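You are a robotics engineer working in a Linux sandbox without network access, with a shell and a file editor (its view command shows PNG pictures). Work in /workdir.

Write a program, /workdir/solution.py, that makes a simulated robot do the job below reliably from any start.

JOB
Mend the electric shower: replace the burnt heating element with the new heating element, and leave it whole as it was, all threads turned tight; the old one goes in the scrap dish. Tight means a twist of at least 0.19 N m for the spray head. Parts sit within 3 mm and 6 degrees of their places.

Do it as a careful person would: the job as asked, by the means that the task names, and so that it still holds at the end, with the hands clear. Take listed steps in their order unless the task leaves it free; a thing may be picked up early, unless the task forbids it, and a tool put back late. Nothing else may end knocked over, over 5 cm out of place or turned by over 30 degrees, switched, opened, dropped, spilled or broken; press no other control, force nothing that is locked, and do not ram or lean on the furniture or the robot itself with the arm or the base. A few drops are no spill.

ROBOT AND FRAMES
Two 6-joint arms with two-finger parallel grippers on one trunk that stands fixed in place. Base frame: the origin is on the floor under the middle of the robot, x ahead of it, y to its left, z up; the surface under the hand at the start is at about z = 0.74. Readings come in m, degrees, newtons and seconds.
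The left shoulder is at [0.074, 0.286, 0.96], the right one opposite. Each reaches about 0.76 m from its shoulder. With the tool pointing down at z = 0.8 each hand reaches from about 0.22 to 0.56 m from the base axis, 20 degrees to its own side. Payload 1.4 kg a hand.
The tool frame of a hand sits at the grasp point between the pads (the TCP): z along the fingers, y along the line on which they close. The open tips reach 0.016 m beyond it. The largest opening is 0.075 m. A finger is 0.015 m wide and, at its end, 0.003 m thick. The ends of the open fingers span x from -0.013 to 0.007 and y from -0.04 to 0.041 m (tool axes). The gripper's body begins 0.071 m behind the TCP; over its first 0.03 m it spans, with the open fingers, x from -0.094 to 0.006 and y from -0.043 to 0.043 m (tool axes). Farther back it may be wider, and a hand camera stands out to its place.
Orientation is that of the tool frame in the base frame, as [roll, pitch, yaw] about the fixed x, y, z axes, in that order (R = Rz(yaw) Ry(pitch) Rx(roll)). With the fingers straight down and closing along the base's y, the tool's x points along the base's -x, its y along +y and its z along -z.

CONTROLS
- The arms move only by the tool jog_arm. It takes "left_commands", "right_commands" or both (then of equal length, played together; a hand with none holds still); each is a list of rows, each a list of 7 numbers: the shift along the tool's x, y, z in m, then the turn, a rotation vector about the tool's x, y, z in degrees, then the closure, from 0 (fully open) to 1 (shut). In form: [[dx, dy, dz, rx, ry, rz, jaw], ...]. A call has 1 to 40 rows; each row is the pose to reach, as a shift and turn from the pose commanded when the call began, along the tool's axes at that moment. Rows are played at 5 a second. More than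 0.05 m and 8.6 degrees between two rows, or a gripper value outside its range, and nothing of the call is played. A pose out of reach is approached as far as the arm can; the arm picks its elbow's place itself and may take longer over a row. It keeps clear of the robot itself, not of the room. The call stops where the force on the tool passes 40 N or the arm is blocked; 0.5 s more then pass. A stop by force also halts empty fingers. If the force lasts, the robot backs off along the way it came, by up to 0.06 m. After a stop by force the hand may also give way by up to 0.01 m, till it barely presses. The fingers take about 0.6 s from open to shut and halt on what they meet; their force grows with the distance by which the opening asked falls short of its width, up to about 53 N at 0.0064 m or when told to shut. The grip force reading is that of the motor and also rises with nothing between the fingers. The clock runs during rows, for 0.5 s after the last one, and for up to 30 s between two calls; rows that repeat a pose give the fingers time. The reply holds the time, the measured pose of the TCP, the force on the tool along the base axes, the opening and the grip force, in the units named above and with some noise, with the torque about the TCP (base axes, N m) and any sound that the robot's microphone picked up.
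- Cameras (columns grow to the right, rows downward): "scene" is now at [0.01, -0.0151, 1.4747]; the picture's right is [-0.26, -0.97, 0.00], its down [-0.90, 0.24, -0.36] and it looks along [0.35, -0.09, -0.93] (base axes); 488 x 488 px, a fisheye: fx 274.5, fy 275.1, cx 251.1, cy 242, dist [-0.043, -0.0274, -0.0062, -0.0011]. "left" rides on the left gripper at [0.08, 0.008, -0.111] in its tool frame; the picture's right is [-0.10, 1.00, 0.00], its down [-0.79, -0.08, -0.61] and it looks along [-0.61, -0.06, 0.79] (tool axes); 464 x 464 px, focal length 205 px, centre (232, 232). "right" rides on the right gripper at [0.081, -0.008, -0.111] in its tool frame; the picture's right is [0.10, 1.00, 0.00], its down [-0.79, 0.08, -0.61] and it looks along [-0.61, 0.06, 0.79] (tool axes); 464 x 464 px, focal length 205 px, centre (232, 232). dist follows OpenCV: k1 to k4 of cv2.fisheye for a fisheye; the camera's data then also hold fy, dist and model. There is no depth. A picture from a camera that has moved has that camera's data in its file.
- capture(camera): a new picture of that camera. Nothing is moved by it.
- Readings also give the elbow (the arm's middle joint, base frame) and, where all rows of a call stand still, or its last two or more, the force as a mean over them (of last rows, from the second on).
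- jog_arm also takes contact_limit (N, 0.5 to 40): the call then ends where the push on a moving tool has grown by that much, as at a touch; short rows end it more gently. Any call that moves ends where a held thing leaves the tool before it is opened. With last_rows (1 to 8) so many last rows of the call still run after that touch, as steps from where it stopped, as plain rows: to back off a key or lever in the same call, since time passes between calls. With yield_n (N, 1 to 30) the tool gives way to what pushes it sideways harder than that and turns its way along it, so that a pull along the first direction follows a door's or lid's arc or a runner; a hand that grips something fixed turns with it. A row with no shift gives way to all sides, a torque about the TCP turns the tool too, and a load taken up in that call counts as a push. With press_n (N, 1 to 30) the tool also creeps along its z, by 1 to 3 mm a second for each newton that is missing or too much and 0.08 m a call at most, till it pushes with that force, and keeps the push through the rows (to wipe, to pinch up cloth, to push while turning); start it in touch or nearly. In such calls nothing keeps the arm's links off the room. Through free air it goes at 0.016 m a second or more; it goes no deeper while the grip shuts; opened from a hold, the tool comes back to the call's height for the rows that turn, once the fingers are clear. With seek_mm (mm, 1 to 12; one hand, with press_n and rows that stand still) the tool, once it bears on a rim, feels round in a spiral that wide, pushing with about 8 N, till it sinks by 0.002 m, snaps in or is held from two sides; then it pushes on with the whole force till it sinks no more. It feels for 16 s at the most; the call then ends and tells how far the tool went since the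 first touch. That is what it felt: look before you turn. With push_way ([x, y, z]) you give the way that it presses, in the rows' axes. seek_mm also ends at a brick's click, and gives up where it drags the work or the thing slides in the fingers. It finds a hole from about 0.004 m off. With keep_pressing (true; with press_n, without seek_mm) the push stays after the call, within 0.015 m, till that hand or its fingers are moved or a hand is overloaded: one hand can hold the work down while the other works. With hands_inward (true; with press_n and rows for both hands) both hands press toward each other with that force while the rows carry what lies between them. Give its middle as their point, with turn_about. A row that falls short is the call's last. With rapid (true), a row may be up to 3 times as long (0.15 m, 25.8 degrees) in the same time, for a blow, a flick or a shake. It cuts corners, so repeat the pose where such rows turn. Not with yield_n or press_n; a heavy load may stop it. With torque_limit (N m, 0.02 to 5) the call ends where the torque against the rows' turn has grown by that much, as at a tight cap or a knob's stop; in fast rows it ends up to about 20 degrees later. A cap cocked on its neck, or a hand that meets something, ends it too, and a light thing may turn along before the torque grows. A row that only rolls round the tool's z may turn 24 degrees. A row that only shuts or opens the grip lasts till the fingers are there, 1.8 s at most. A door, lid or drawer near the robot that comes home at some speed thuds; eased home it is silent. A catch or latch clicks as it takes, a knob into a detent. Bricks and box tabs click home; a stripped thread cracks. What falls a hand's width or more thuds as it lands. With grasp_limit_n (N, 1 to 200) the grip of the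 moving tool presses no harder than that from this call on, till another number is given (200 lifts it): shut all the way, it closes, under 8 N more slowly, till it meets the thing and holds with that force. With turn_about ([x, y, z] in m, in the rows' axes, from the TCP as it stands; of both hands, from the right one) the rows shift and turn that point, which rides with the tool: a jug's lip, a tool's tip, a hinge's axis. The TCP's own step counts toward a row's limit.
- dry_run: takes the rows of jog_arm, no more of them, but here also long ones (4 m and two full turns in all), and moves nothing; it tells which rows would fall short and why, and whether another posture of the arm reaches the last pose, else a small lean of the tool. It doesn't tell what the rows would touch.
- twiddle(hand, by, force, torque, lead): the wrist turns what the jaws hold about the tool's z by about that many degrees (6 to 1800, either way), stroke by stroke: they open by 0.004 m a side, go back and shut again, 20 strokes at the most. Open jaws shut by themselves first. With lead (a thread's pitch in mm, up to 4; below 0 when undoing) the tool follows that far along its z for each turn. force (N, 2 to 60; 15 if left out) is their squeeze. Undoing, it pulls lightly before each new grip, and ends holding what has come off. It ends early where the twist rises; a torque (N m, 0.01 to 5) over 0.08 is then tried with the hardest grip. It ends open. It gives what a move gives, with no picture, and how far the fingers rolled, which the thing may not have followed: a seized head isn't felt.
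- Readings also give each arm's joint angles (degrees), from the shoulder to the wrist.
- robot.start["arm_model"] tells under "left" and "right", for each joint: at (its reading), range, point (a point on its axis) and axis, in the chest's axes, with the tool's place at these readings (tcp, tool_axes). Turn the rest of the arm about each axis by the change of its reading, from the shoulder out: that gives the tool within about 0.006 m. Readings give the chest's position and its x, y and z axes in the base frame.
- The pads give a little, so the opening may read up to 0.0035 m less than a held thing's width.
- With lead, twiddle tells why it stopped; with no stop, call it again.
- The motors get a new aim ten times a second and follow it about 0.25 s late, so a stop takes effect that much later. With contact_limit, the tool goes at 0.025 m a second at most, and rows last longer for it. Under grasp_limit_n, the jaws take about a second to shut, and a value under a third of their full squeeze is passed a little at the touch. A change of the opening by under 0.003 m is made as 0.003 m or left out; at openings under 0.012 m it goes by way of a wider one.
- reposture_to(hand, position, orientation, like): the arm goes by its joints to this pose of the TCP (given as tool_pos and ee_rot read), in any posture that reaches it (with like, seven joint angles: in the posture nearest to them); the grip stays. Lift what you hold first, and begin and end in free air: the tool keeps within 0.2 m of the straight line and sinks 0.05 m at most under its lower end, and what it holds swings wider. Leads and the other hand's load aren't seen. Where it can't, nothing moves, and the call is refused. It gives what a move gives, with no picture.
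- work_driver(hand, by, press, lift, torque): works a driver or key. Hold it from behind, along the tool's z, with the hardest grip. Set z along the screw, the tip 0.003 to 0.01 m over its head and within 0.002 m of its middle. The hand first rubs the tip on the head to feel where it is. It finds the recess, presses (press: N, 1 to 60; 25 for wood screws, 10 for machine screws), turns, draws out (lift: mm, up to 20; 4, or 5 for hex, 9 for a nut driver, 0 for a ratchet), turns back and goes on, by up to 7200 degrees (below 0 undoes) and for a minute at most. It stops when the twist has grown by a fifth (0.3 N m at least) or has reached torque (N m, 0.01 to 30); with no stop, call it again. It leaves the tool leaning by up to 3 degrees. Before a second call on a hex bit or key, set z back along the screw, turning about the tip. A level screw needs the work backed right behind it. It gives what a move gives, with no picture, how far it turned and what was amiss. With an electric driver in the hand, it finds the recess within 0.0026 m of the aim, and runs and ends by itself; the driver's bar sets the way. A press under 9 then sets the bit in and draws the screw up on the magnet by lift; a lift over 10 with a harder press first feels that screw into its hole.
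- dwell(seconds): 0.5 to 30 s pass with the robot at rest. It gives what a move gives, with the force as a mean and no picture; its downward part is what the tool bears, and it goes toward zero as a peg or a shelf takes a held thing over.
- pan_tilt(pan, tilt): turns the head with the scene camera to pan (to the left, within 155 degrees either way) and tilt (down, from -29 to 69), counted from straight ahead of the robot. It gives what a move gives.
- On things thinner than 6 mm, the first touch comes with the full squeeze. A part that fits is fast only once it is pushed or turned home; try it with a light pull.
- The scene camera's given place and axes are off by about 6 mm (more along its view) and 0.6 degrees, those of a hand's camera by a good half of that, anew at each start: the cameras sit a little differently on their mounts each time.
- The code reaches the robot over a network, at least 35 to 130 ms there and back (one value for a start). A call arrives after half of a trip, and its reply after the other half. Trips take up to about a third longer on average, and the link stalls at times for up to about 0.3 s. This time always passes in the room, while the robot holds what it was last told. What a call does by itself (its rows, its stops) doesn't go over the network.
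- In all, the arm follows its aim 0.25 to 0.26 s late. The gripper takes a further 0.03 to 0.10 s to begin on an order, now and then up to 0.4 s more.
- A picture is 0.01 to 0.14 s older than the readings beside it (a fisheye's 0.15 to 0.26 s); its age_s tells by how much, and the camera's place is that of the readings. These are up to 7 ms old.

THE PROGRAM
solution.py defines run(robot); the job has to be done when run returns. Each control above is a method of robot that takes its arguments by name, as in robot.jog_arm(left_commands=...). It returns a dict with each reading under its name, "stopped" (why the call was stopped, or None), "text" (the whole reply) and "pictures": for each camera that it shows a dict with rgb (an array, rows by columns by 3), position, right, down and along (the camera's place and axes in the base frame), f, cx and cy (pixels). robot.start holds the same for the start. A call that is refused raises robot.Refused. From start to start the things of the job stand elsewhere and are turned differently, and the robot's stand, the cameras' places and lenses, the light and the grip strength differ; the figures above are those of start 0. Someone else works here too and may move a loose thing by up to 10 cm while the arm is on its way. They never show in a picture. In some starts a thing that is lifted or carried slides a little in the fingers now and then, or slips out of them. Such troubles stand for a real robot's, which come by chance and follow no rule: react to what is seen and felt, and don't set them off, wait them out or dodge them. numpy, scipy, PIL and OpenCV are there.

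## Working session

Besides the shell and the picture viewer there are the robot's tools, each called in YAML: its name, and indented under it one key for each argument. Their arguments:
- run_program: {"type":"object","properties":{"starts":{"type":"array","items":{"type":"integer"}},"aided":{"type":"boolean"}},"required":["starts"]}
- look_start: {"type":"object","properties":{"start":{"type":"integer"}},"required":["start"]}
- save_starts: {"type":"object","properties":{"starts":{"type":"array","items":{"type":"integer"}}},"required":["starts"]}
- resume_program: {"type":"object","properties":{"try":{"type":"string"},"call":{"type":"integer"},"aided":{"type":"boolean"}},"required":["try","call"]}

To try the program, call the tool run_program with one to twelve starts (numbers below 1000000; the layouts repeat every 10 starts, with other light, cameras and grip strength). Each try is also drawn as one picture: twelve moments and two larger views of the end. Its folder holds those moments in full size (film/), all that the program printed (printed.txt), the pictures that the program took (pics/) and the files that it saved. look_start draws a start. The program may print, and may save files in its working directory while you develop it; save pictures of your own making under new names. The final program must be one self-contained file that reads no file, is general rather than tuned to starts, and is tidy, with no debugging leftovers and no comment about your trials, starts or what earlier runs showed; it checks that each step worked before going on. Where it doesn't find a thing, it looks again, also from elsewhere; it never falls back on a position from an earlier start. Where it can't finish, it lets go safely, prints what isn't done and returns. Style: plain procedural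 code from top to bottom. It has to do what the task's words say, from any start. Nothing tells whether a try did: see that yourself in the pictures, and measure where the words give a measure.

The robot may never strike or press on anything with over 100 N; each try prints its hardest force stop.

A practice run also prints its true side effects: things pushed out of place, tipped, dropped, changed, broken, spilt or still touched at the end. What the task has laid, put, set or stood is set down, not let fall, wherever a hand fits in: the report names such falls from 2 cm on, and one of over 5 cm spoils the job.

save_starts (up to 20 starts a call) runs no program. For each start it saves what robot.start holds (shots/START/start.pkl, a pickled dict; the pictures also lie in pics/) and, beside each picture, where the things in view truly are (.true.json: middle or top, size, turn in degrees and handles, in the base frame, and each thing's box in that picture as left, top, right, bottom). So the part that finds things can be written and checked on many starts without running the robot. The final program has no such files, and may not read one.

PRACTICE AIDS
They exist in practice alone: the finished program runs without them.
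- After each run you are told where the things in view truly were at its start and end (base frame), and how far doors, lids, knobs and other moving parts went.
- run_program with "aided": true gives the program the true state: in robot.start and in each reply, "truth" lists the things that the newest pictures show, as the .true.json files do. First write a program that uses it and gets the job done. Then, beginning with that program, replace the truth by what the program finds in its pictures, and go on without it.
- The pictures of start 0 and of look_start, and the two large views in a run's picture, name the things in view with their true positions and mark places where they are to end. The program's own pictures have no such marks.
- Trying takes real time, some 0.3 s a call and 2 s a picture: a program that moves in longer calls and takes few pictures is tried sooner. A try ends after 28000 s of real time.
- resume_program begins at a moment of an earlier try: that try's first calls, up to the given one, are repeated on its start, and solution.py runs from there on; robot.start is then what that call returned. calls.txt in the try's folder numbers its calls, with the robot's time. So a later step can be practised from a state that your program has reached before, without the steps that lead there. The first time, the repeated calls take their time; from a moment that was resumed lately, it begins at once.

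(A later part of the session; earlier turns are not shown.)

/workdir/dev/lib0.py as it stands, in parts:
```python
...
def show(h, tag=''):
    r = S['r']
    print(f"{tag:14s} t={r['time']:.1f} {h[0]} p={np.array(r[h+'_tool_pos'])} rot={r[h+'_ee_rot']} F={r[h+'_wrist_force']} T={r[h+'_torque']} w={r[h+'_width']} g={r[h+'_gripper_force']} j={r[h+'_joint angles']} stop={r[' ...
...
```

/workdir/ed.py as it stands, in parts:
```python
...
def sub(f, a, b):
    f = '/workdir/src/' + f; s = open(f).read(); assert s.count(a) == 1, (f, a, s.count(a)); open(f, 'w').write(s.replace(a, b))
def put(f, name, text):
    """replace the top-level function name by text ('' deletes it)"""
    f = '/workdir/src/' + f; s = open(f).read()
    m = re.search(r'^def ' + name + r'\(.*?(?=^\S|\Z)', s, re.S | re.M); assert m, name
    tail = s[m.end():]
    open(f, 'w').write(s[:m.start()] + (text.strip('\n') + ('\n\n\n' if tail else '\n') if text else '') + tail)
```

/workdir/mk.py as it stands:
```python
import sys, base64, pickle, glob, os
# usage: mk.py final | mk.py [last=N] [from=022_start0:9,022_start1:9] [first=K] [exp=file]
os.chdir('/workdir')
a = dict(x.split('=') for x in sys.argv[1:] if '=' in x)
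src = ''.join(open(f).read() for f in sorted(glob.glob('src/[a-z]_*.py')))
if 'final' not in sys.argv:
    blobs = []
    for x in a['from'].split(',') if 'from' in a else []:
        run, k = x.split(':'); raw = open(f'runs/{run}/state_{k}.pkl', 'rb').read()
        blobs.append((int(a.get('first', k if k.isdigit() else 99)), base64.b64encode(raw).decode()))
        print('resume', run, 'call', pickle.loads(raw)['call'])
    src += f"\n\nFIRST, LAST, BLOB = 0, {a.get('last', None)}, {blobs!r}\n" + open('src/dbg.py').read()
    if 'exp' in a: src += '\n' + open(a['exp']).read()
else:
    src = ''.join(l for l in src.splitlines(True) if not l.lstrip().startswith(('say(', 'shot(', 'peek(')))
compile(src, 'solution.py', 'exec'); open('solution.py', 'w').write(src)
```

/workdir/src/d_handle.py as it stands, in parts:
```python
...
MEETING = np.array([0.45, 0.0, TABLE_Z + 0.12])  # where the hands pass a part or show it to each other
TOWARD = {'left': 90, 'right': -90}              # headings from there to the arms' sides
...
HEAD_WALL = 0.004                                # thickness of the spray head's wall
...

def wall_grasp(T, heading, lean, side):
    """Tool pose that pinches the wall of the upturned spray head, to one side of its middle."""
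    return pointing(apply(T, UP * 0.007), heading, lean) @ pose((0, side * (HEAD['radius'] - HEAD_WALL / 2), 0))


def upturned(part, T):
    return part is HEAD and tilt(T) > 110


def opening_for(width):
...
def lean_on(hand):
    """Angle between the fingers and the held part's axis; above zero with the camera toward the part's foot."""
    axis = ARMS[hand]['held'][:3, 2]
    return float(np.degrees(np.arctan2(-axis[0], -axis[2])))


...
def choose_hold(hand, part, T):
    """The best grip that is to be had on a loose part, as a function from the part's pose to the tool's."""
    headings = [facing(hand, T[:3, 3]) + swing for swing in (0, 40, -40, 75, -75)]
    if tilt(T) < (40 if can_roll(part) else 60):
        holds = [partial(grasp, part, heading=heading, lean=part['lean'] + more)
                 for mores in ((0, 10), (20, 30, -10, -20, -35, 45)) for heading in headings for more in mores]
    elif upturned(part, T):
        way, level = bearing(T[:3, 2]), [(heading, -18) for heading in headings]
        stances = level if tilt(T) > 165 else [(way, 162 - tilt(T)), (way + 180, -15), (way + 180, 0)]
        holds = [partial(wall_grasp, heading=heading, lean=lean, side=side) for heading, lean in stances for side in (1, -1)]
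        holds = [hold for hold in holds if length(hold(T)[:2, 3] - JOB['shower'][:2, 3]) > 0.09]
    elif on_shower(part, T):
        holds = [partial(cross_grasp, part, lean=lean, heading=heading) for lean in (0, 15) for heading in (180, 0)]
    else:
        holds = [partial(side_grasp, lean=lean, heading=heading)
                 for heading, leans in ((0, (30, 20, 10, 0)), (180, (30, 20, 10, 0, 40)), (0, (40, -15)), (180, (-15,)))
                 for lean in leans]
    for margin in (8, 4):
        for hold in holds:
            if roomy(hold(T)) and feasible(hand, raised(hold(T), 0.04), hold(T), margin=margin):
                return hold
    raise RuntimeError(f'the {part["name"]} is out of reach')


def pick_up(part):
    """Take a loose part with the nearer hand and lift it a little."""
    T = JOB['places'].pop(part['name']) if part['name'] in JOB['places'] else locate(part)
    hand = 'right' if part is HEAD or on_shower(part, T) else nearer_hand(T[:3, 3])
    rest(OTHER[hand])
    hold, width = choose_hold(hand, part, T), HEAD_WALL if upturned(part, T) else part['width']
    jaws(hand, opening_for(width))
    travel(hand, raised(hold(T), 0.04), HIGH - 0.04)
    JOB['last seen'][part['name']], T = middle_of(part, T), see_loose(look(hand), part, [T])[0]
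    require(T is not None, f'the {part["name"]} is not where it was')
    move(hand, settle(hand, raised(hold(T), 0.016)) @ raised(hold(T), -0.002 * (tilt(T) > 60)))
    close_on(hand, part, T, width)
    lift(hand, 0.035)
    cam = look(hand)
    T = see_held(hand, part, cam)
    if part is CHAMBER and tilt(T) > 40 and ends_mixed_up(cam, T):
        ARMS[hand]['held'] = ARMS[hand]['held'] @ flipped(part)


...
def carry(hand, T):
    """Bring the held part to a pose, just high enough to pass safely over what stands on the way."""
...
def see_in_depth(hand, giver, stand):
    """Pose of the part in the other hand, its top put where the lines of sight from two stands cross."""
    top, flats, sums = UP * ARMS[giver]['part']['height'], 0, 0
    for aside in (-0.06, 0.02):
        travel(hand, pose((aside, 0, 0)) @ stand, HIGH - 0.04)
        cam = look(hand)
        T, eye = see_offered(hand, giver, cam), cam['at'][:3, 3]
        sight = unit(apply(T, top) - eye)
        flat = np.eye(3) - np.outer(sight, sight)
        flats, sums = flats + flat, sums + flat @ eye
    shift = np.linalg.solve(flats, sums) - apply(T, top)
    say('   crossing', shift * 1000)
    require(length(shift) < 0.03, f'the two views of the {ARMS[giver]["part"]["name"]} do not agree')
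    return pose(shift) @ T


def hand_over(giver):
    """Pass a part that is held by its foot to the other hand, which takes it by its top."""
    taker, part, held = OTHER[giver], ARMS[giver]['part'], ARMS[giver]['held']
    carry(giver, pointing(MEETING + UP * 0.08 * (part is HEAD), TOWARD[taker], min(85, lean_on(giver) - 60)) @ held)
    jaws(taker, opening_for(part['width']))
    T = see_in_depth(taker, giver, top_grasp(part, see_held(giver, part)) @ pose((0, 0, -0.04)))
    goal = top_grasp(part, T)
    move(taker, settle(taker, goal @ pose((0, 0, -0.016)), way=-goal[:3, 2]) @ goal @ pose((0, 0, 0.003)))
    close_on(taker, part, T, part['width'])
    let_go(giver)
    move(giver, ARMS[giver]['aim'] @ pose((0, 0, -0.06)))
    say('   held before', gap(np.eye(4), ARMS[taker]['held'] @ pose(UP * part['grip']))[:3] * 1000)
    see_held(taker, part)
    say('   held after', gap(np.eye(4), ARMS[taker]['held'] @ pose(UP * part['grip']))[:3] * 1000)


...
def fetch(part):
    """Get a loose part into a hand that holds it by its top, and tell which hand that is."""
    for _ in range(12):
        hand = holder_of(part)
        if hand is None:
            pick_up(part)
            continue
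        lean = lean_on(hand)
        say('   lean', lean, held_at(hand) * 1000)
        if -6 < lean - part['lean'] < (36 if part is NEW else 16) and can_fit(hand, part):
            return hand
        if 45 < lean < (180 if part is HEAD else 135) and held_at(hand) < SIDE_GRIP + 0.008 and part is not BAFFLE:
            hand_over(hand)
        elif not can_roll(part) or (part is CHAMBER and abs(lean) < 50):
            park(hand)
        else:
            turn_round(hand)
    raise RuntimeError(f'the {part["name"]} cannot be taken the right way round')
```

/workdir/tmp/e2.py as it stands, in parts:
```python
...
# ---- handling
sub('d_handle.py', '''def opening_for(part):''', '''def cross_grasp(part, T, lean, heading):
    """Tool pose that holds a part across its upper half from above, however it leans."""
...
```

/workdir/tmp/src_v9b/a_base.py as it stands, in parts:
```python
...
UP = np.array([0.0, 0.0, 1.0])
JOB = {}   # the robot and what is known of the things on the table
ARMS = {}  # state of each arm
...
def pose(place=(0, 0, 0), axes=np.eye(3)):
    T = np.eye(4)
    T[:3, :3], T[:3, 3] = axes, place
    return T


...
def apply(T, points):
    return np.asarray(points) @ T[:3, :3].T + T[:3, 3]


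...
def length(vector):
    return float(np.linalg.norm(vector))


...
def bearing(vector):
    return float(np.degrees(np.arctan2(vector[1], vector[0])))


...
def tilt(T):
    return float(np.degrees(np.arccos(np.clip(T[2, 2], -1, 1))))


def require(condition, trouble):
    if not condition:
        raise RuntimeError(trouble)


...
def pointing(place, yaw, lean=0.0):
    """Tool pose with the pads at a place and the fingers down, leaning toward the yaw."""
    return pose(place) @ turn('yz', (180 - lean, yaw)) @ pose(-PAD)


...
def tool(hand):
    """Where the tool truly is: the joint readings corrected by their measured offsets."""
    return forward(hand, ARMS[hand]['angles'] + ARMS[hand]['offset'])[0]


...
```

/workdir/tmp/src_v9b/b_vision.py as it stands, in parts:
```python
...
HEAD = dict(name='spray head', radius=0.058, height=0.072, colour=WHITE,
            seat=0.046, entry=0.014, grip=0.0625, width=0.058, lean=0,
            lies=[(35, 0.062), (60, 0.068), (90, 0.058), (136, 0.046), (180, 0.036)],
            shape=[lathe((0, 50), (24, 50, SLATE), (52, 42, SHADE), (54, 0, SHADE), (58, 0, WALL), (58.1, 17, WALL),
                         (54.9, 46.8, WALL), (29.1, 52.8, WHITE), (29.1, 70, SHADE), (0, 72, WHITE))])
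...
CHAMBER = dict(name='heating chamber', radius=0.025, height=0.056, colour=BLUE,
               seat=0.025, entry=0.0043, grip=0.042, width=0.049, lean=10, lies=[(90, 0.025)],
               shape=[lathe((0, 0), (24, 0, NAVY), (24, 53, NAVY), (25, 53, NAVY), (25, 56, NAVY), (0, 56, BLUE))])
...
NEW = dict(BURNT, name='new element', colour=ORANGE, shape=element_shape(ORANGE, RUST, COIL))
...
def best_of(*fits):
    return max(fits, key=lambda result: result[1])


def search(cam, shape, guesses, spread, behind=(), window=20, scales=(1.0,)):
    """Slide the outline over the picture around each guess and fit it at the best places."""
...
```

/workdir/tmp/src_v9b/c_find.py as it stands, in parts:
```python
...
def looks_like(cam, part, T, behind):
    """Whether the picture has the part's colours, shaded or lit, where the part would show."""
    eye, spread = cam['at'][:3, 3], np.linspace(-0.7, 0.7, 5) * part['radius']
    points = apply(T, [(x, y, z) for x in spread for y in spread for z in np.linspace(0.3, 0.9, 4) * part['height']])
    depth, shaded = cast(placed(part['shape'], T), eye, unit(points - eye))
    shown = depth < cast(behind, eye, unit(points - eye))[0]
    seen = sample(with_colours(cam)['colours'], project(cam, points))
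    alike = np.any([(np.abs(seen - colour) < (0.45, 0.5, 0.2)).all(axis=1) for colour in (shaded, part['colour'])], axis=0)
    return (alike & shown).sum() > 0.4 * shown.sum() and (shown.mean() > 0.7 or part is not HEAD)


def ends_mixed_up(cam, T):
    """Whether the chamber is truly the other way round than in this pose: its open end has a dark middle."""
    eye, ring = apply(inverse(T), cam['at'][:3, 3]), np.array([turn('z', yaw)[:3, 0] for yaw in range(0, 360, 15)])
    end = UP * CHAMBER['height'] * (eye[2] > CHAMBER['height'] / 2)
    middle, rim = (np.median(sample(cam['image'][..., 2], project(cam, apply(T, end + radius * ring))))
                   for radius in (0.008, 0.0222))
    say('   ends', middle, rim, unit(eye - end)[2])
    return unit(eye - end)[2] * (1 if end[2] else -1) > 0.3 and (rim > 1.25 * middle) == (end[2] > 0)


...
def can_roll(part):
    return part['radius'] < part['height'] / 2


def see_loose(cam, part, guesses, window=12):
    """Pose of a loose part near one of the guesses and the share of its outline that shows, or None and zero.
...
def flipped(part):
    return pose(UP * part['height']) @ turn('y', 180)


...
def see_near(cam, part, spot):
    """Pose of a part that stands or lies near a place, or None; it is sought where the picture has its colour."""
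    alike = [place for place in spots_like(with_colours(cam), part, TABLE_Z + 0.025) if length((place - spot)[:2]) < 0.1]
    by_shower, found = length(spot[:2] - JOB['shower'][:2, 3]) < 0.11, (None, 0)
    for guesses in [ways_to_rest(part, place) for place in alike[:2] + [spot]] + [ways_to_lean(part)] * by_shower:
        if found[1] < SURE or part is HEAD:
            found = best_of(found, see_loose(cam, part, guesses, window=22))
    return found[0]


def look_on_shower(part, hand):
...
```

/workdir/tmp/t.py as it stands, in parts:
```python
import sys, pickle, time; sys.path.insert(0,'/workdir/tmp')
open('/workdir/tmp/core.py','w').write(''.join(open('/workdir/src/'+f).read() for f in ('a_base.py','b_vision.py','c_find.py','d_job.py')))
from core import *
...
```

```bash
cd /workdir && cat > tmp/t5.py <<'EOF'
import re,glob,numpy as np
np.set_printoptions(precision=1,suppress=True,linewidth=200)
V=lambda s: np.array([float(x) for x in s.split()])
rows=[]
for f in sorted(glob.glob('runs/0[4-7]*/log.txt')):
    L=open(f).read().split('\n')
    for i,l in enumerate(L):
        if l.startswith('   crossing'):
            c=V(re.search(r'\[(.*?)\]',l)[1])
            vs=[x for x in L[max(0,i-12):i] if x.startswith('v')][-3:]
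            if len(vs)<3 or 'see_held' not in vs[0]: continue
            P=[V(re.search(r'share \S+ \[(.*?)\]',x)[1]) for x in vs]
            nxt=L[i+1:i+22]
            b=[x for x in nxt if 'held before' in x]; a=[x for x in nxt if 'held after' in x]
            w=[re.search(r' w([\d.]+)',x)[1] for x in nxt if 'close_on/grip' in x]
            le=[x for x in nxt if x.startswith('   lean')]
            pl=[x for x in L[max(0,i-20):i] if x.startswith('   lean')]
            if not(b and a):
                print(f.split('/')[1],'FAIL',P[0]-P[2]-c,c,w); continue
            b,a=V(re.search(r'\[(.*?)\]',b[0])[1]),V(re.search(r'\[(.*?)\]',a[0])[1])
            hand=[re.search(r' ([lr]) n',x)[1] for x in nxt if 'close_on/grip' in x][0]
            s=1 if hand=='l' else -1
            print(f.split('/')[1],hand,w[0],'giver-cross',(P[0]-P[2]-c),'fit1-cross',s*(P[1]-P[2]-c)[1].round(1),'fit2-cross',s*-c[1],'err',a-b,'at',le and le[0].split()[-1][:4], 'giver at',pl and pl[-1].split()[-1][:4])
EOF
python3 - < tmp/t5.py | cut -c1-170 | tail -70
```

```text
043_start11 l 0.0261 giver-cross [ 0.1 21.3 -1.8] fit1-cross -0.2 fit2-cross 23.2 err [-1.1 -1.3 -3.2] at [] giver at []
043_start18 FAIL [-1.7 17.7 -1.7] [  0.1 -11.1   1.1] ['0.0334']
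043_start18 l 0.0238 giver-cross [-0.5  8.9  2.7] fit1-cross -10.7 fit2-cross -17.3 err [-6.3  0.1  2.9] at [] giver at []
048_start14 l 0.0486 giver-cross [-0.4  2.7  7.7] fit1-cross 4.4 fit2-cross 12.2 err [ 5.9  0.1 -4.5] at 36.1 giver at 14.1
061_start65 FAIL [0.9 0.5 7.9] [-0.2 -0.9  0.1] ['0.0563']
062_start63 l 0.057 giver-cross [-4.9  4.7  5. ] fit1-cross 2.2 fit2-cross 4.2 err [ 2.8 -0.1 -2. ] at 58.0 giver at 6.67
063_start67 l 0.0566 giver-cross [-1.4  2.4  3.8] fit1-cross 0.8 fit2-cross 2.5 err [ 1.   0.2 -0.3] at 59.1 giver at 6.65
063_start67 l 0.0566 giver-cross [-1.1  2.   3.9] fit1-cross 1.0 fit2-cross 2.2 err [-0.3  0.4 -0.6] at 59.0 giver at 7.46
064_start70 l 0.0566 giver-cross [ 2.  17.8 -1.8] fit1-cross 6.3 fit2-cross 7.2 err [ 0.1  1.4 -2.9] at 59.1 giver at 10.8
064_start70 l 0.0567 giver-cross [ 0.2 20.5 -2.3] fit1-cross 7.0 fit2-cross 7.6 err [ 0.5  0.  -3.7] at 59.2 giver at 8.73
066_start67 l 0.0568 giver-cross [-3.2  4.7  1.9] fit1-cross 5.6 fit2-cross 6.9 err [ 2.6  0.5 -2.1] at 59.0 giver at 10.1
066_start67 l 0.056 giver-cross [ 0.5  9.5 -0.2] fit1-cross 6.8 fit2-cross 9.0 err [ 4.2  2.1 -2.7] at 59.2 giver at 7.86
066_start67 l 0.057 giver-cross [-1.5  2.5  3.5] fit1-cross 1.1 fit2-cross 3.1 err [ 0.8 -0.3  0. ] at 59.3 giver at 8.03
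066_start67 l 0.0568 giver-cross [-1.6  4.4  3. ] fit1-cross 6.0 fit2-cross 7.5 err [ 4.5  2.4 -1.5] at 58.8 giver at 9.88
067_start70 l 0.0561 giver-cross [ 5.8 23.8 -2.8] fit1-cross 10.7 fit2-cross 9.4 err [ 2.3  0.6 -3.4] at 59.4 giver at 6.06
067_start70 l 0.0556 giver-cross [ 1.1 18.2 -2. ] fit1-cross 7.0 fit2-cross 7.8 err [ 0.4  0.3 -3.1] at 59.3 giver at 10.8
067_start70 l 0.0568 giver-cross [ 3.4 23.5 -5.9] fit1-cross 13.8 fit2-cross 14.0 err [4.3 2.7 0.5] at 64.2 giver at 11.0
067_start70 l 0.0568 giver-cross [ 2.5 21.5 -5.4] fit1-cross 9.9 fit2-cross 12.8 err [ 0.4  2.3 -3.6] at 59.3 giver at 10.8
068_start78 l 0.0235 giver-cross [ 3.  17.7 -3.4] fit1-cross 10.5 fit2-cross 11.9 err [-0.6  1.1 -2.7] at 37.5 giver at 13.6
068_start81 l 0.024 giver-cross [-0.6 24.2 -0.6] fit1-cross 1.1 fit2-cross 19.6 err [-2.7  0.6 -4.1] at 35.7 giver at 13.7
068_start84 l 0.0241 giver-cross [-3.8 -8.5 11.8] fit1-cross -6.7 fit2-cross -9.9 err [ 0.4 -0.6  0.3] at 41.1 giver at 12.5
068_start86 l 0.0239 giver-cross [1.2 2.1 7.7] fit1-cross -4.3 fit2-cross 12.8 err [-1.5 -0.6  1.2] at 42.3 giver at 13.4
068_start88 l 0.0237 giver-cross [ 0.9 15.7  1.4] fit1-cross -2.4 fit2-cross -6.8 err [-1.   0.4 -5.2] at 35.3 giver at 14.3
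069_start91 l 0.0486 giver-cross [1.  8.3 3.5] fit1-cross 5.2 fit2-cross 6.6 err [ 1.2 -1.4 -2.8] at 36.5 giver at 14.2
069_start91 l 0.0244 giver-cross [-0.5 13.9  4.1] fit1-cross -2.5 fit2-cross -4.0 err [-2.2 -0.7 -2.6] at 38.1 giver at 13.9
069_start94 l 0.024 giver-cross [-2.7 -6.5 10.3] fit1-cross -7.3 fit2-cross -9.6 err [-0.4  0.7  2. ] at 42.0 giver at 13.7
069_start96 l 0.0234 giver-cross [-0.1  0.5  8.8] fit1-cross -7.9 fit2-cross -6.3 err [-1.   0.6  0.5] at 41.0 giver at 12.5
069_start98 FAIL [ 1.6 34.  -8.7] [ -3.8 -24.3   0.3] ['0.0374']
069_start98 FAIL [ 0.5 29.4 -9. ] [ -2.9 -19.1  -0.1] ['0.0355']
069_start98 l 0.0239 giver-cross [ 5.5 16.5 -5.9] fit1-cross 10.7 fit2-cross -9.7 err [-2.7 -0.2 -2.4] at 38.3 giver at 13.0
```

```bash
cd /workdir && cp -r src tmp/src_v9c && cat > tmp/e1.py <<'EOF'
from ed import *
sub('c_find.py', '''    """Whether the picture has the part's colours, shaded or lit, where the part would show."""''',
 '''    """Whether the picture has the part's colours, lit or in any shade, where the part would show."""''')
sub('c_find.py', '''    alike = np.any([(np.abs(seen - colour) < (0.45, 0.5, 0.2)).all(axis=1) for colour in (shaded, part['colour'])], axis=0)
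''', '''    alike = np.any([((colour - seen < (np.inf, hue, 0.2)) & (seen - colour < (0.45, hue, 0.2))).all(axis=1)
                    for colour, hue in ((shaded, 0.3), (part['colour'], 0.5))], axis=0)
''')
sub('c_find.py', "(rim > 1.25 * middle)", "(rim > 1.45 * middle)")
sub('c_find.py', '''            found = best_of(found, see_loose(cam, part, guesses, window=22))
    return found[0]
''', '''            found = best_of(found, see_loose(cam, part, guesses, window=22))
    T = found[0]
    return T @ flipped(part) if part is CHAMBER and T is not None and tilt(T) < 40 and ends_mixed_up(cam, T) else T
''')
put('d_handle.py', 'wall_grasp', '''
def rim_grasp(T, heading, lean, side):
    """Tool pose that holds an upturned part across its rim or, to one side, pinches the spray head's wall."""
    return pointing(apply(T, UP * 0.007), heading, lean) @ pose((0, side * (HEAD['radius'] - HEAD_WALL / 2), 0))
''')
put('d_handle.py', 'upturned', '''
def upturned(part, T):
    return tilt(T) > (140 if can_roll(part) else 60)
''')
sub('d_handle.py', '''        way, level = bearing(T[:3, 2]), [(heading, -18) for heading in headings]
        stances = level if tilt(T) > 165 else [(way, 162 - tilt(T)), (way + 180, -15), (way + 180, 0)]
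        holds = [partial(wall_grasp, heading=heading, lean=lean, side=side) for heading, lean in stances for side in (1, -1)]
        holds = [hold for hold in holds if length(hold(T)[:2, 3] - JOB['shower'][:2, 3]) > 0.09]
''', '''        require(part in (HEAD, CHAMBER), f'the {part["name"]} lies upside down')
        way, level = bearing(T[:3, 2]), [(heading, lean) for lean in (-18, 10, 30) for heading in headings]
        stances = level if tilt(T) > 165 else [(way, min(50, 162 - tilt(T))), (way + 180, -15), (way + 180, 0)]
        holds = [partial(rim_grasp, heading=heading, lean=lean, side=side)
                 for heading, lean in stances for side in ((1, -1) if part is HEAD else (0,))]
        holds = [hold for hold in holds
                 if length(hold(T)[:2, 3] - JOB['shower'][:2, 3]) > 0.09 and hold(T)[:3, 2] @ T[:3, 2] > 0.5]
''')
sub('d_handle.py', "HEAD_WALL if upturned(part, T) else part['width']", "HEAD_WALL if part is HEAD and upturned(part, T) else part['width']")
sub('d_handle.py', '''    """Pose of the part in the other hand, its top put where the lines of sight from two stands cross."""
    top, flats, sums = UP * ARMS[giver]['part']['height'], 0, 0
''', '''    """Pose of the part in the other hand, its top put where the lines of sight from two stands cross.

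    They cross at a small angle, so the place where the other arm reckons the top to be also counts a little.
    """
    top = UP * ARMS[giver]['part']['height']
    flats, sums = 0.04 * np.eye(3), 0.04 * apply(tool(giver) @ ARMS[giver]['held'], top)
''')
sub('d_handle.py', '''    carry(giver, pointing(MEETING + UP * 0.08 * (part is HEAD), TOWARD[taker], min(85, lean_on(giver) - 60)) @ held)
''', '''    lean = min(85, lean_on(giver) - 60)
    carry(giver, pointing(MEETING + UP * 0.08 * (part is HEAD or lean > 75), TOWARD[taker], lean) @ held)
''')
sub('d_handle.py', "@ goal @ pose((0, 0, 0.003)))", "@ goal @ pose((0, 0, 0.002)))")
sub('d_handle.py', "if 45 < lean < (180 if part is HEAD else 135) and", "if 45 < lean < (135 if part is NEW else 180) and")
sub('d_handle.py', "(part is CHAMBER and abs(lean) < 50)", "(part is CHAMBER and not 50 < abs(lean) < 140)")
EOF
python3 - < tmp/e1.py && python3 mk.py from=069_start91:10r2,069_start92:10r2 first=10 last=11
```

```text
resume 069_start91 call 309
resume 069_start92 call 251
```

resume_program:
  try: "069_start92"
  call: 251
  aided: true

```text
start 92: the program ran to its end; ended at 409 s after 68 calls; force stops 0; side effects: none; picture: runs/071_start92/film.png
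truly, at the start (base frame, m): electric shower middle [0.514, -0.123, 0.77], turned -72.0 degrees; new heating element middle [0.494, -0.371, 0.771], turned -103.0 degrees; spray head middle [0.52, -0.14, 0.822], turned -72.0 degrees; scrap dish top [0.525, 0.112, 0.744], turned -111.0 degrees; card holder middle [0.494, -0.371, 0.747], turned -103.0 degrees; scrap dish middle [0.525, 0.112, 0.752], turned -111.0 degrees
truly, at the end (base frame, m): electric shower middle [0.372, -0.023, 0.77], turned -72.0 degrees; baffle plate middle [0.354, -0.416, 0.752], turned -107.0 degrees; heating chamber middle [0.378, -0.04, 0.793], turned 168.0 degrees; spray head middle [0.323, -0.265, 0.776], turned -6.0 degrees; burnt heating element middle [0.524, 0.119, 0.757], turned -6.0 degrees; scrap dish top [0.525, 0.112, 0.744], turned -111.0 degrees; scrap dish middle [0.525, 0.112, 0.752], turned -111.0 degrees; card holder middle [0.493, -0.371, 0.747], turned -103.0 degrees; leaflet middle [0.813, -0.165, 0.873], turned -91.0 degrees
truly, parts that move: kitchen light switch slides from 0 (shut) to 4 (open) mm: -0 at the start, -0 to -0 on the way, -0 at the end
The shower is mended.
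```

resume_program:
  try: "069_start91"
  call: 309
  aided: true

```text
start 91: the program ran to its end; ended at 455 s after 37 calls; force stops 0; side effects: none; picture: runs/072_start91/film.png
truly, at the start (base frame, m): electric shower middle [0.499, -0.131, 0.77], turned -97.0 degrees; new heating element middle [0.526, -0.285, 0.752], turned -91.0 degrees; spray head middle [0.497, -0.148, 0.822], turned -97.0 degrees; scrap dish top [0.508, 0.172, 0.744], turned -88.0 degrees; card holder middle [0.457, -0.311, 0.747], turned -88.0 degrees; scrap dish middle [0.508, 0.172, 0.752], turned -88.0 degrees
truly, at the end (base frame, m): electric shower middle [0.383, -0.014, 0.77], turned -74.0 degrees; baffle plate middle [0.373, -0.407, 0.752], turned -109.0 degrees; heating chamber middle [0.387, -0.031, 0.793], turned 83.0 degrees; spray head middle [0.34, -0.26, 0.776], turned -6.0 degrees; scrap dish middle [0.508, 0.172, 0.752], turned -88.0 degrees; card holder middle [0.457, -0.311, 0.747], turned -88.0 degrees; leaflet middle [0.805, -0.145, 0.873], turned -96.0 degrees
truly, parts that move: kitchen light switch slides from 0 (shut) to 4 (open) mm: -0 at the start, -0 to -0 on the way, -0 at the end
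The shower is mended.
```

```bash
cd /workdir && grep -v '^  #' runs/071_start92/log.txt | cut -c1-150 | head -50; grep '^  #' runs/071_start92/log.txt | cut -c1-170 | sed -n 1,32p; echo; grep -v '^  #' runs/072_start91/log.txt | cut -c1-150 | head -12
```

```text
== 10 call 251 t=331.7 
   dish [524.1 103.1 744. ] [129.6  98.7]
v1 locate/see_near/see_loose share 0.91 [ 562.4 -196.3  740.7] yaw-0.0 tilt[ 0.1 -0.1]
v2 see_near/see_loose/improved share 0.91 [ 562.4 -196.3  740.7] yaw-0.0 tilt[ 0.1 -0.1]
v3 see_near/see_loose/improved share 0.91 [ 562.4 -196.3  740.8] yaw-0.0 tilt[ 0.1 -0.1]
   ends 36.08339 111.75558 0.8358369697265488
v4 fetch/pick_up/see_loose share 0.83 [ 561.7 -198.1  798.2] yaw179.8 tilt[1.1 0.3]
v5 pick_up/see_loose/improved share 0.84 [ 561.1 -198.3  798.6] yaw179.9 tilt[1.7 0.5]
v6 pick_up/see_loose/improved share 0.84 [ 560.8 -198.4  798.8] yaw179.9 tilt[2.  0.6]
v7 fetch/pick_up/see_held share 0.90 [ 554.9 -201.1  825.7] yaw179.9 tilt[3.7 1.3]
   ends 38.3669 64.98447 -0.7668245486173904
   lean -174.6083651978618 8.691926248936856
v8 park/set_down/see_held share 0.88 [ 441.2 -195.   813.8] yaw-176.4 tilt[-0.   0.4]
v9 fetch/pick_up/see_loose share 0.84 [ 440.1 -196.1  801.8] yaw-176.4 tilt[ 0.4 -0.7]
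v10 pick_up/see_loose/improved share 0.84 [ 440.1 -196.1  801.8] yaw-176.3 tilt[ 0.4 -0.7]
v11 pick_up/see_loose/improved share 0.85 [ 440.1 -196.1  801.8] yaw-176.3 tilt[ 0.4 -0.7]
v12 fetch/pick_up/see_held share 0.90 [ 439.5 -197.8  829.5] yaw-176.3 tilt[0.5 0.7]
   ends 29.29827 81.38614 -0.9647973815321069
   lean 161.1025397886216 7.317669452678286
v13 fetch/hand_over/see_held share 0.61 [450.5  -5.3 939. ] yaw177.7 tilt[ 0.9 55.5]
v14 hand_over/see_in_depth/see_offered share 0.69 [454.3  -7.1 933.8] yaw178.3 tilt[ 0.2 55.3]
v15 hand_over/see_in_depth/see_offered share 0.69 [454.8  -3.  931.5] yaw179.5 tilt[-1.1 55.4]
   crossing [-0.3 -2.   1.3]
   held before [-1.9  0.5  7.2]
v16 fetch/hand_over/see_held share 0.69 [454.2  -6.  933.1] yaw179.4 tilt[-1.2 55.2]
   held after [-2.6  0.1  8.2]
   lean 10.321618392020113 40.25141022644053
v17 set_in/see_both/see_shower share 0.83 [381.4 -39.2 739.2] yaw108.3 tilt[-0.2 -0.2]
v18 set_in/see_both/see_held share 0.81 [379.7 -43.1 835.4] yaw-143.8 tilt[-2.9  2.3]
v19 set_in/see_both/see_shower share 0.77 [381.1 -39.1 738.8] yaw108.4 tilt[0.  0.1]
v20 set_in/see_both/see_held share 0.84 [380.1 -43.  783.4] yaw-143.8 tilt[-1.   0.4]
v21 set_in/see_both/see_shower share 0.85 [380.2 -39.2 738.6] yaw108.2 tilt[0.  0.1]
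v22 set_in/see_both/see_held share 0.86 [380.8 -39.3 763. ] yaw-143.5 tilt[ 0.4 -0.1]
   set_in heating chamber 0 [-0.3 -0.5 -0.6] yaw0.1 tilt[-0.3 -0.3] below rim 0.0
v23 fit_part/leave_seated/see_shower share 0.83 [380.7 -38.8 739.2] yaw107.9 tilt[-0.1  0.2]
== end call 318 t=408.9 electric  [0.372, -0.023, 0.77] y-72.0 t0 [0.74, 0.8] | baffle pl [0.354, -0.416, 0.752] y-107.0 t0 [0.74, 0.765] | new heati 
left offset [-0.3  0.7  0.1  0.2  1.2  1.9] mount [-2.4  0.1  0.7]
right offset [-1.3 -0.3  0.8 -0.4 -2.   0.9] mount [-5.3  1.1  1.6]
  #252 t334 survey/rest/travel r n9 p[ 252.1 -383.9  982.9] lag[ 2.8 -1.3  0.1][-0.2 -0.4 -0.2] F[1.3, 0.4, 0.3] T[0.03, -0.04, -0.01] w0.024 
  #254 t335 locate/look_down_at/jaws r n1 p[ 252.1 -383.8  982.6] lag[ 2.8 -1.2 -0.2][-0.2 -0.3  0.1] F[0.4, 0.7, 0.7] T[-0.03, 0.0, 0.01] w0.0746 
  #256 t339 look_down_at/travel r n13 p[ 548.7 -184.1  881.3] lag[-2.   0.2 -3.7][-0.1  0.8 -0. ] F[3.9, 1.2, 1.6] T[-0.02, 0.09, 0.05] w0.0746 
  #259 t340 fetch/pick_up/jaws r n1 p[ 548.6 -184.9  880.8] lag[-2.1 -0.6 -4.2][-0.1  0.9 -0.1] F[1.3, 1.7, 0.0] T[-0.02, 0.01, -0.03] w0.0746 
  #260 t342 fetch/pick_up/travel r n3 p[ 556.4 -192.   841.8] lag[-1.8  0.1  1.9][0.1 0.1 0. ] F[5.0, 1.3, 1.2] T[0.0, 0.07, 0.01] w0.0746 
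  #262 t343 fetch/pick_up/settle r n2 p[ 557.  -193.6  819.9] lag[-0.   0.4  1.9][ 0.1  0.  -0.1] F[0.5, 0.1, 0.0] T[-0.03, 0.04, -0.03] w0.0746 
  #263 t344 fit_part/fetch/pick_up r n1 p[ 557.8 -193.4  803.4] lag[0.7 0.8 4.4][ 0.2 -0.2 -0.1] F[0.2, 0.8, 0.2] T[-0.01, 0.02, -0.02] w0.0746 
  #264 t345 close_on/grip/jaws r n1 p[ 558.1 -193.7  800. ] lag[1.  0.5 1. ][ 0.2 -0.  -0.1] F[1.5, -0.7, 1.7] T[0.0, -0.05, -0.03] w0.048 
  #266 t346 fetch/pick_up/lift r n3 p[ 554.5 -195.9  827.5] lag[-2.4 -1.6 -6.5][-0.   0.8 -0.1] F[-5.1, -1.4, -1.2] T[0.01, -0.06, -0.02] w0.048 
  #269 t349 park/set_down/carry r n9 p[ 442.  -192.   816.1] lag[0.6 0.8 3.1][ 0.4 -0.5 -0. ] F[1.1, 0.3, 0.8] T[-0.03, 0.06, -0.02] w0.048 
  #271 t350 fetch/park/set_down r n4 p[ 441.1 -192.4  801. ] lag[0.1 0.6 6.7][ 0.3 -0.  -0. ] F[0.9, -0.6, 3.4] T[0.0, -0.04, 0.02] w0.048 
  #272 t351 set_down/let_go/jaws r n1 p[ 441.5 -192.4  799.4] lag[0.5 0.6 5.1][ 0.3 -0.3 -0.1] F[-1.0, -0.3, 0.7] T[-0.01, 0.02, 0.03] w0.072 
  #274 t353 park/set_down/lift r n4 p[ 438.8 -192.3  835.1] lag[-2.   0.7 -4.4][0.  0.3 0. ] F[-0.2, -0.8, -2.4] T[0.04, -0.04, -0.03] w0.072 
  #276 t354 fetch/pick_up/jaws r n1 p[ 439.  -192.4  834.9] lag[-1.8  0.6 -4.6][0.1 0.3 0. ] F[0.3, 0.6, -1.0] T[0.02, 0.0, 0.03] w0.072 
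  #277 t358 fetch/pick_up/travel r n18 p[ 442.7 -189.3  846.9] lag[-0.3  0.7  3.8][ 0.4  0.1 -0.2] F[1.0, -0.2, 0.0] T[-0.01, 0.01, -0.03] w0.072 
  #279 t359 fetch/pick_up/settle r n2 p[ 442.9 -189.6  826.6] lag[-0.3  0.5  1.8][ 0.4  0.2 -0.1] F[-2.8, -1.7, 0.6] T[-0.04, 0.01, 0.0] w0.072 
  #280 t360 fit_part/fetch/pick_up r n1 p[ 443.1 -188.7  807.4] lag[-0.3  1.7  1.5][ 0.5  0.1 -0.2] F[1.0, 0.6, -1.0] T[0.01, 0.02, 0.02] w0.072 
  #281 t361 close_on/grip/jaws r n1 p[ 443.3 -189.6  807.5] lag[-0.1  0.8  1.6][0.2 0.1 0. ] F[0.5, 0.7, 0.3] T[0.01, 0.01, -0.02] w0.0486 
  #283 t363 fetch/pick_up/lift r n3 p[ 442.4 -190.9  836.2] lag[-0.9 -0.4 -4.8][-0.1  0.5  0.1] F[-1.3, -1.3, -0.9] T[0.01, -0.04, 0.0] w0.0486 
  #285 t368 fetch/hand_over/carry r n22 p[452.9  -1.  938.4] lag[ 0.5 -0.1  0.6][-0.1  0.2 -0.7] F[0.3, -1.0, 0.9] T[-0.02, 0.02, -0.04] w0.0486 
  #286 t369 fetch/hand_over/jaws l n1 p[246.5 333.9 982.4] lag[-0.8 -1.1 -1.1][-0.  -0.4 -0.1] F[0.9, 0.3, 0.0] T[0.01, 0.01, -0.01] w0.0749 
  #288 t374 hand_over/see_in_depth/travel l n21 p[386.9  82.3 958.8] lag[-3.  -1.   2.2][ 0.  -0.6  0. ] F[-1.7, -0.6, 1.1] T[0.0, -0.01, 0.04] w0.0749 
  #290 t375 hand_over/see_in_depth/travel l n3 p[467.6  79.2 963.1] lag[-2.5 -3.6  5.4][-0.2 -0.6 -0.2] F[1.7, 1.1, -0.2] T[0.01, 0.02, -0.04] w0.0749 
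  #292 t376 fetch/hand_over/settle l n3 p[448.7  57.9 952.6] lag[-2.2 -1.4  2.6][-0.1 -0.3 -0. ] F[1.7, 0.9, -0.5] T[-0.01, 0.05, -0.03] w0.0749 
  #293 t377 fetch/hand_over/settle l n2 p[449.3  59.4 949.8] lag[-3.3 -0.9  1.9][-0.2 -0.2 -0.1] F[-3.7, 0.6, 0.6] T[0.0, 0.06, 0.02] w0.0749 
  #294 t378 fetch/hand_over/settle l n2 p[449.7  57.7 949.8] lag[-4.2 -2.5  1.8][-0.2 -0.2 -0.2] F[-0.2, 0.7, 0.1] T[0.01, 0.0, -0.03] w0.0749 
  #295 t379 fetch/hand_over/settle l n2 p[452.3  60.5 949.1] lag[-2.5 -1.   0.9][-0.3 -0.3 -0.3] F[-0.5, 0.9, -0.7] T[0.01, 0.0, 0.0] w0.0749 
  #296 t380 fetch/hand_over/settle l n2 p[451.2  59.2 948.5] lag[-2.4 -1.3 -0.4][-0.3 -0.1 -0. ] F[1.4, 0.6, 1.2] T[0.02, 0.0, 0.0] w0.0749 
  #297 t381 fit_part/fetch/hand_over l n1 p[449.6  40.7 949.6] lag[-4.  -1.9  1.2][-0.5 -0.1 -0. ] F[-1.4, -0.4, 0.0] T[-0.03, 0.02, -0.04] w0.0749 
  #298 t382 close_on/grip/jaws l n1 p[450.6  40.5 949. ] lag[-3.  -2.1  0.6][-0.1 -0.1 -0.2] F[-0.5, 0.3, 0.3] T[-0.01, 0.04, 0.08] w0.0486 
  #299 t384 hand_over/let_go/jaws r n1 p[452.9  -0.8 938.6] lag[0.5 0.1 0.8][-0.1  0.1 -0.7] F[-0.2, -0.3, -0.4] T[-0.02, 0.0, 0.01] w0.0726 
  #300 t385 fit_part/fetch/hand_over r n3 p[453.1 -60.8 938. ] lag[-0.3  0.7 -4.1][ 0.1  0.3 -0. ] F[-0.9, 1.2, -0.7] T[0.01, -0.02, -0.03] w0.0726 

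== 10 call 309 t=416.9 
   dish [514.5 170.5 744. ] [129.  99.]
v1 locate/see_near/see_loose share 0.85 [355.3 420.4 736.1] yaw0.0 tilt[ 1.4 -0.9]
v2 see_near/see_loose/improved share 0.85 [355.3 420.6 735.6] yaw0.1 tilt[ 1.6 -1.1]
v3 see_near/see_loose/improved share 0.85 [355.3 420.6 735.7] yaw0.1 tilt[ 1.6 -1.1]
   ends 152.444 152.78206 0.888808940237256
v4 fetch/pick_up/see_loose share 0.85 [355.6 419.7 736.8] yaw0.3 tilt[ 1.4 -0.8]
v5 pick_up/see_loose/improved share 0.86 [355.6 419.7 736.8] yaw0.3 tilt[ 1.4 -0.8]
v6 pick_up/see_loose/improved share 0.86 [355.5 419.7 736.9] yaw0.3 tilt[ 1.3 -0.8]
v7 fetch/pick_up/see_held share 0.80 [352.1 419.  770.7] yaw0.4 tilt[ 1.6 -1.3]
   lean 9.16237493791392 38.22827910398661
v8 set_in/see_both/see_shower share 0.82 [378.2 -38.4 745.6] yaw104.9 tilt[-0.3 -0.1]
```

View /workdir/runs/071_start92/film.png

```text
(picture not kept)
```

```bash
cd /workdir && cp -r src tmp/src_v10 && python3 mk.py && rm -rf runs/00* runs/01* runs/02* runs/03* && du -sh runs
```

```text
3.4G	runs
```

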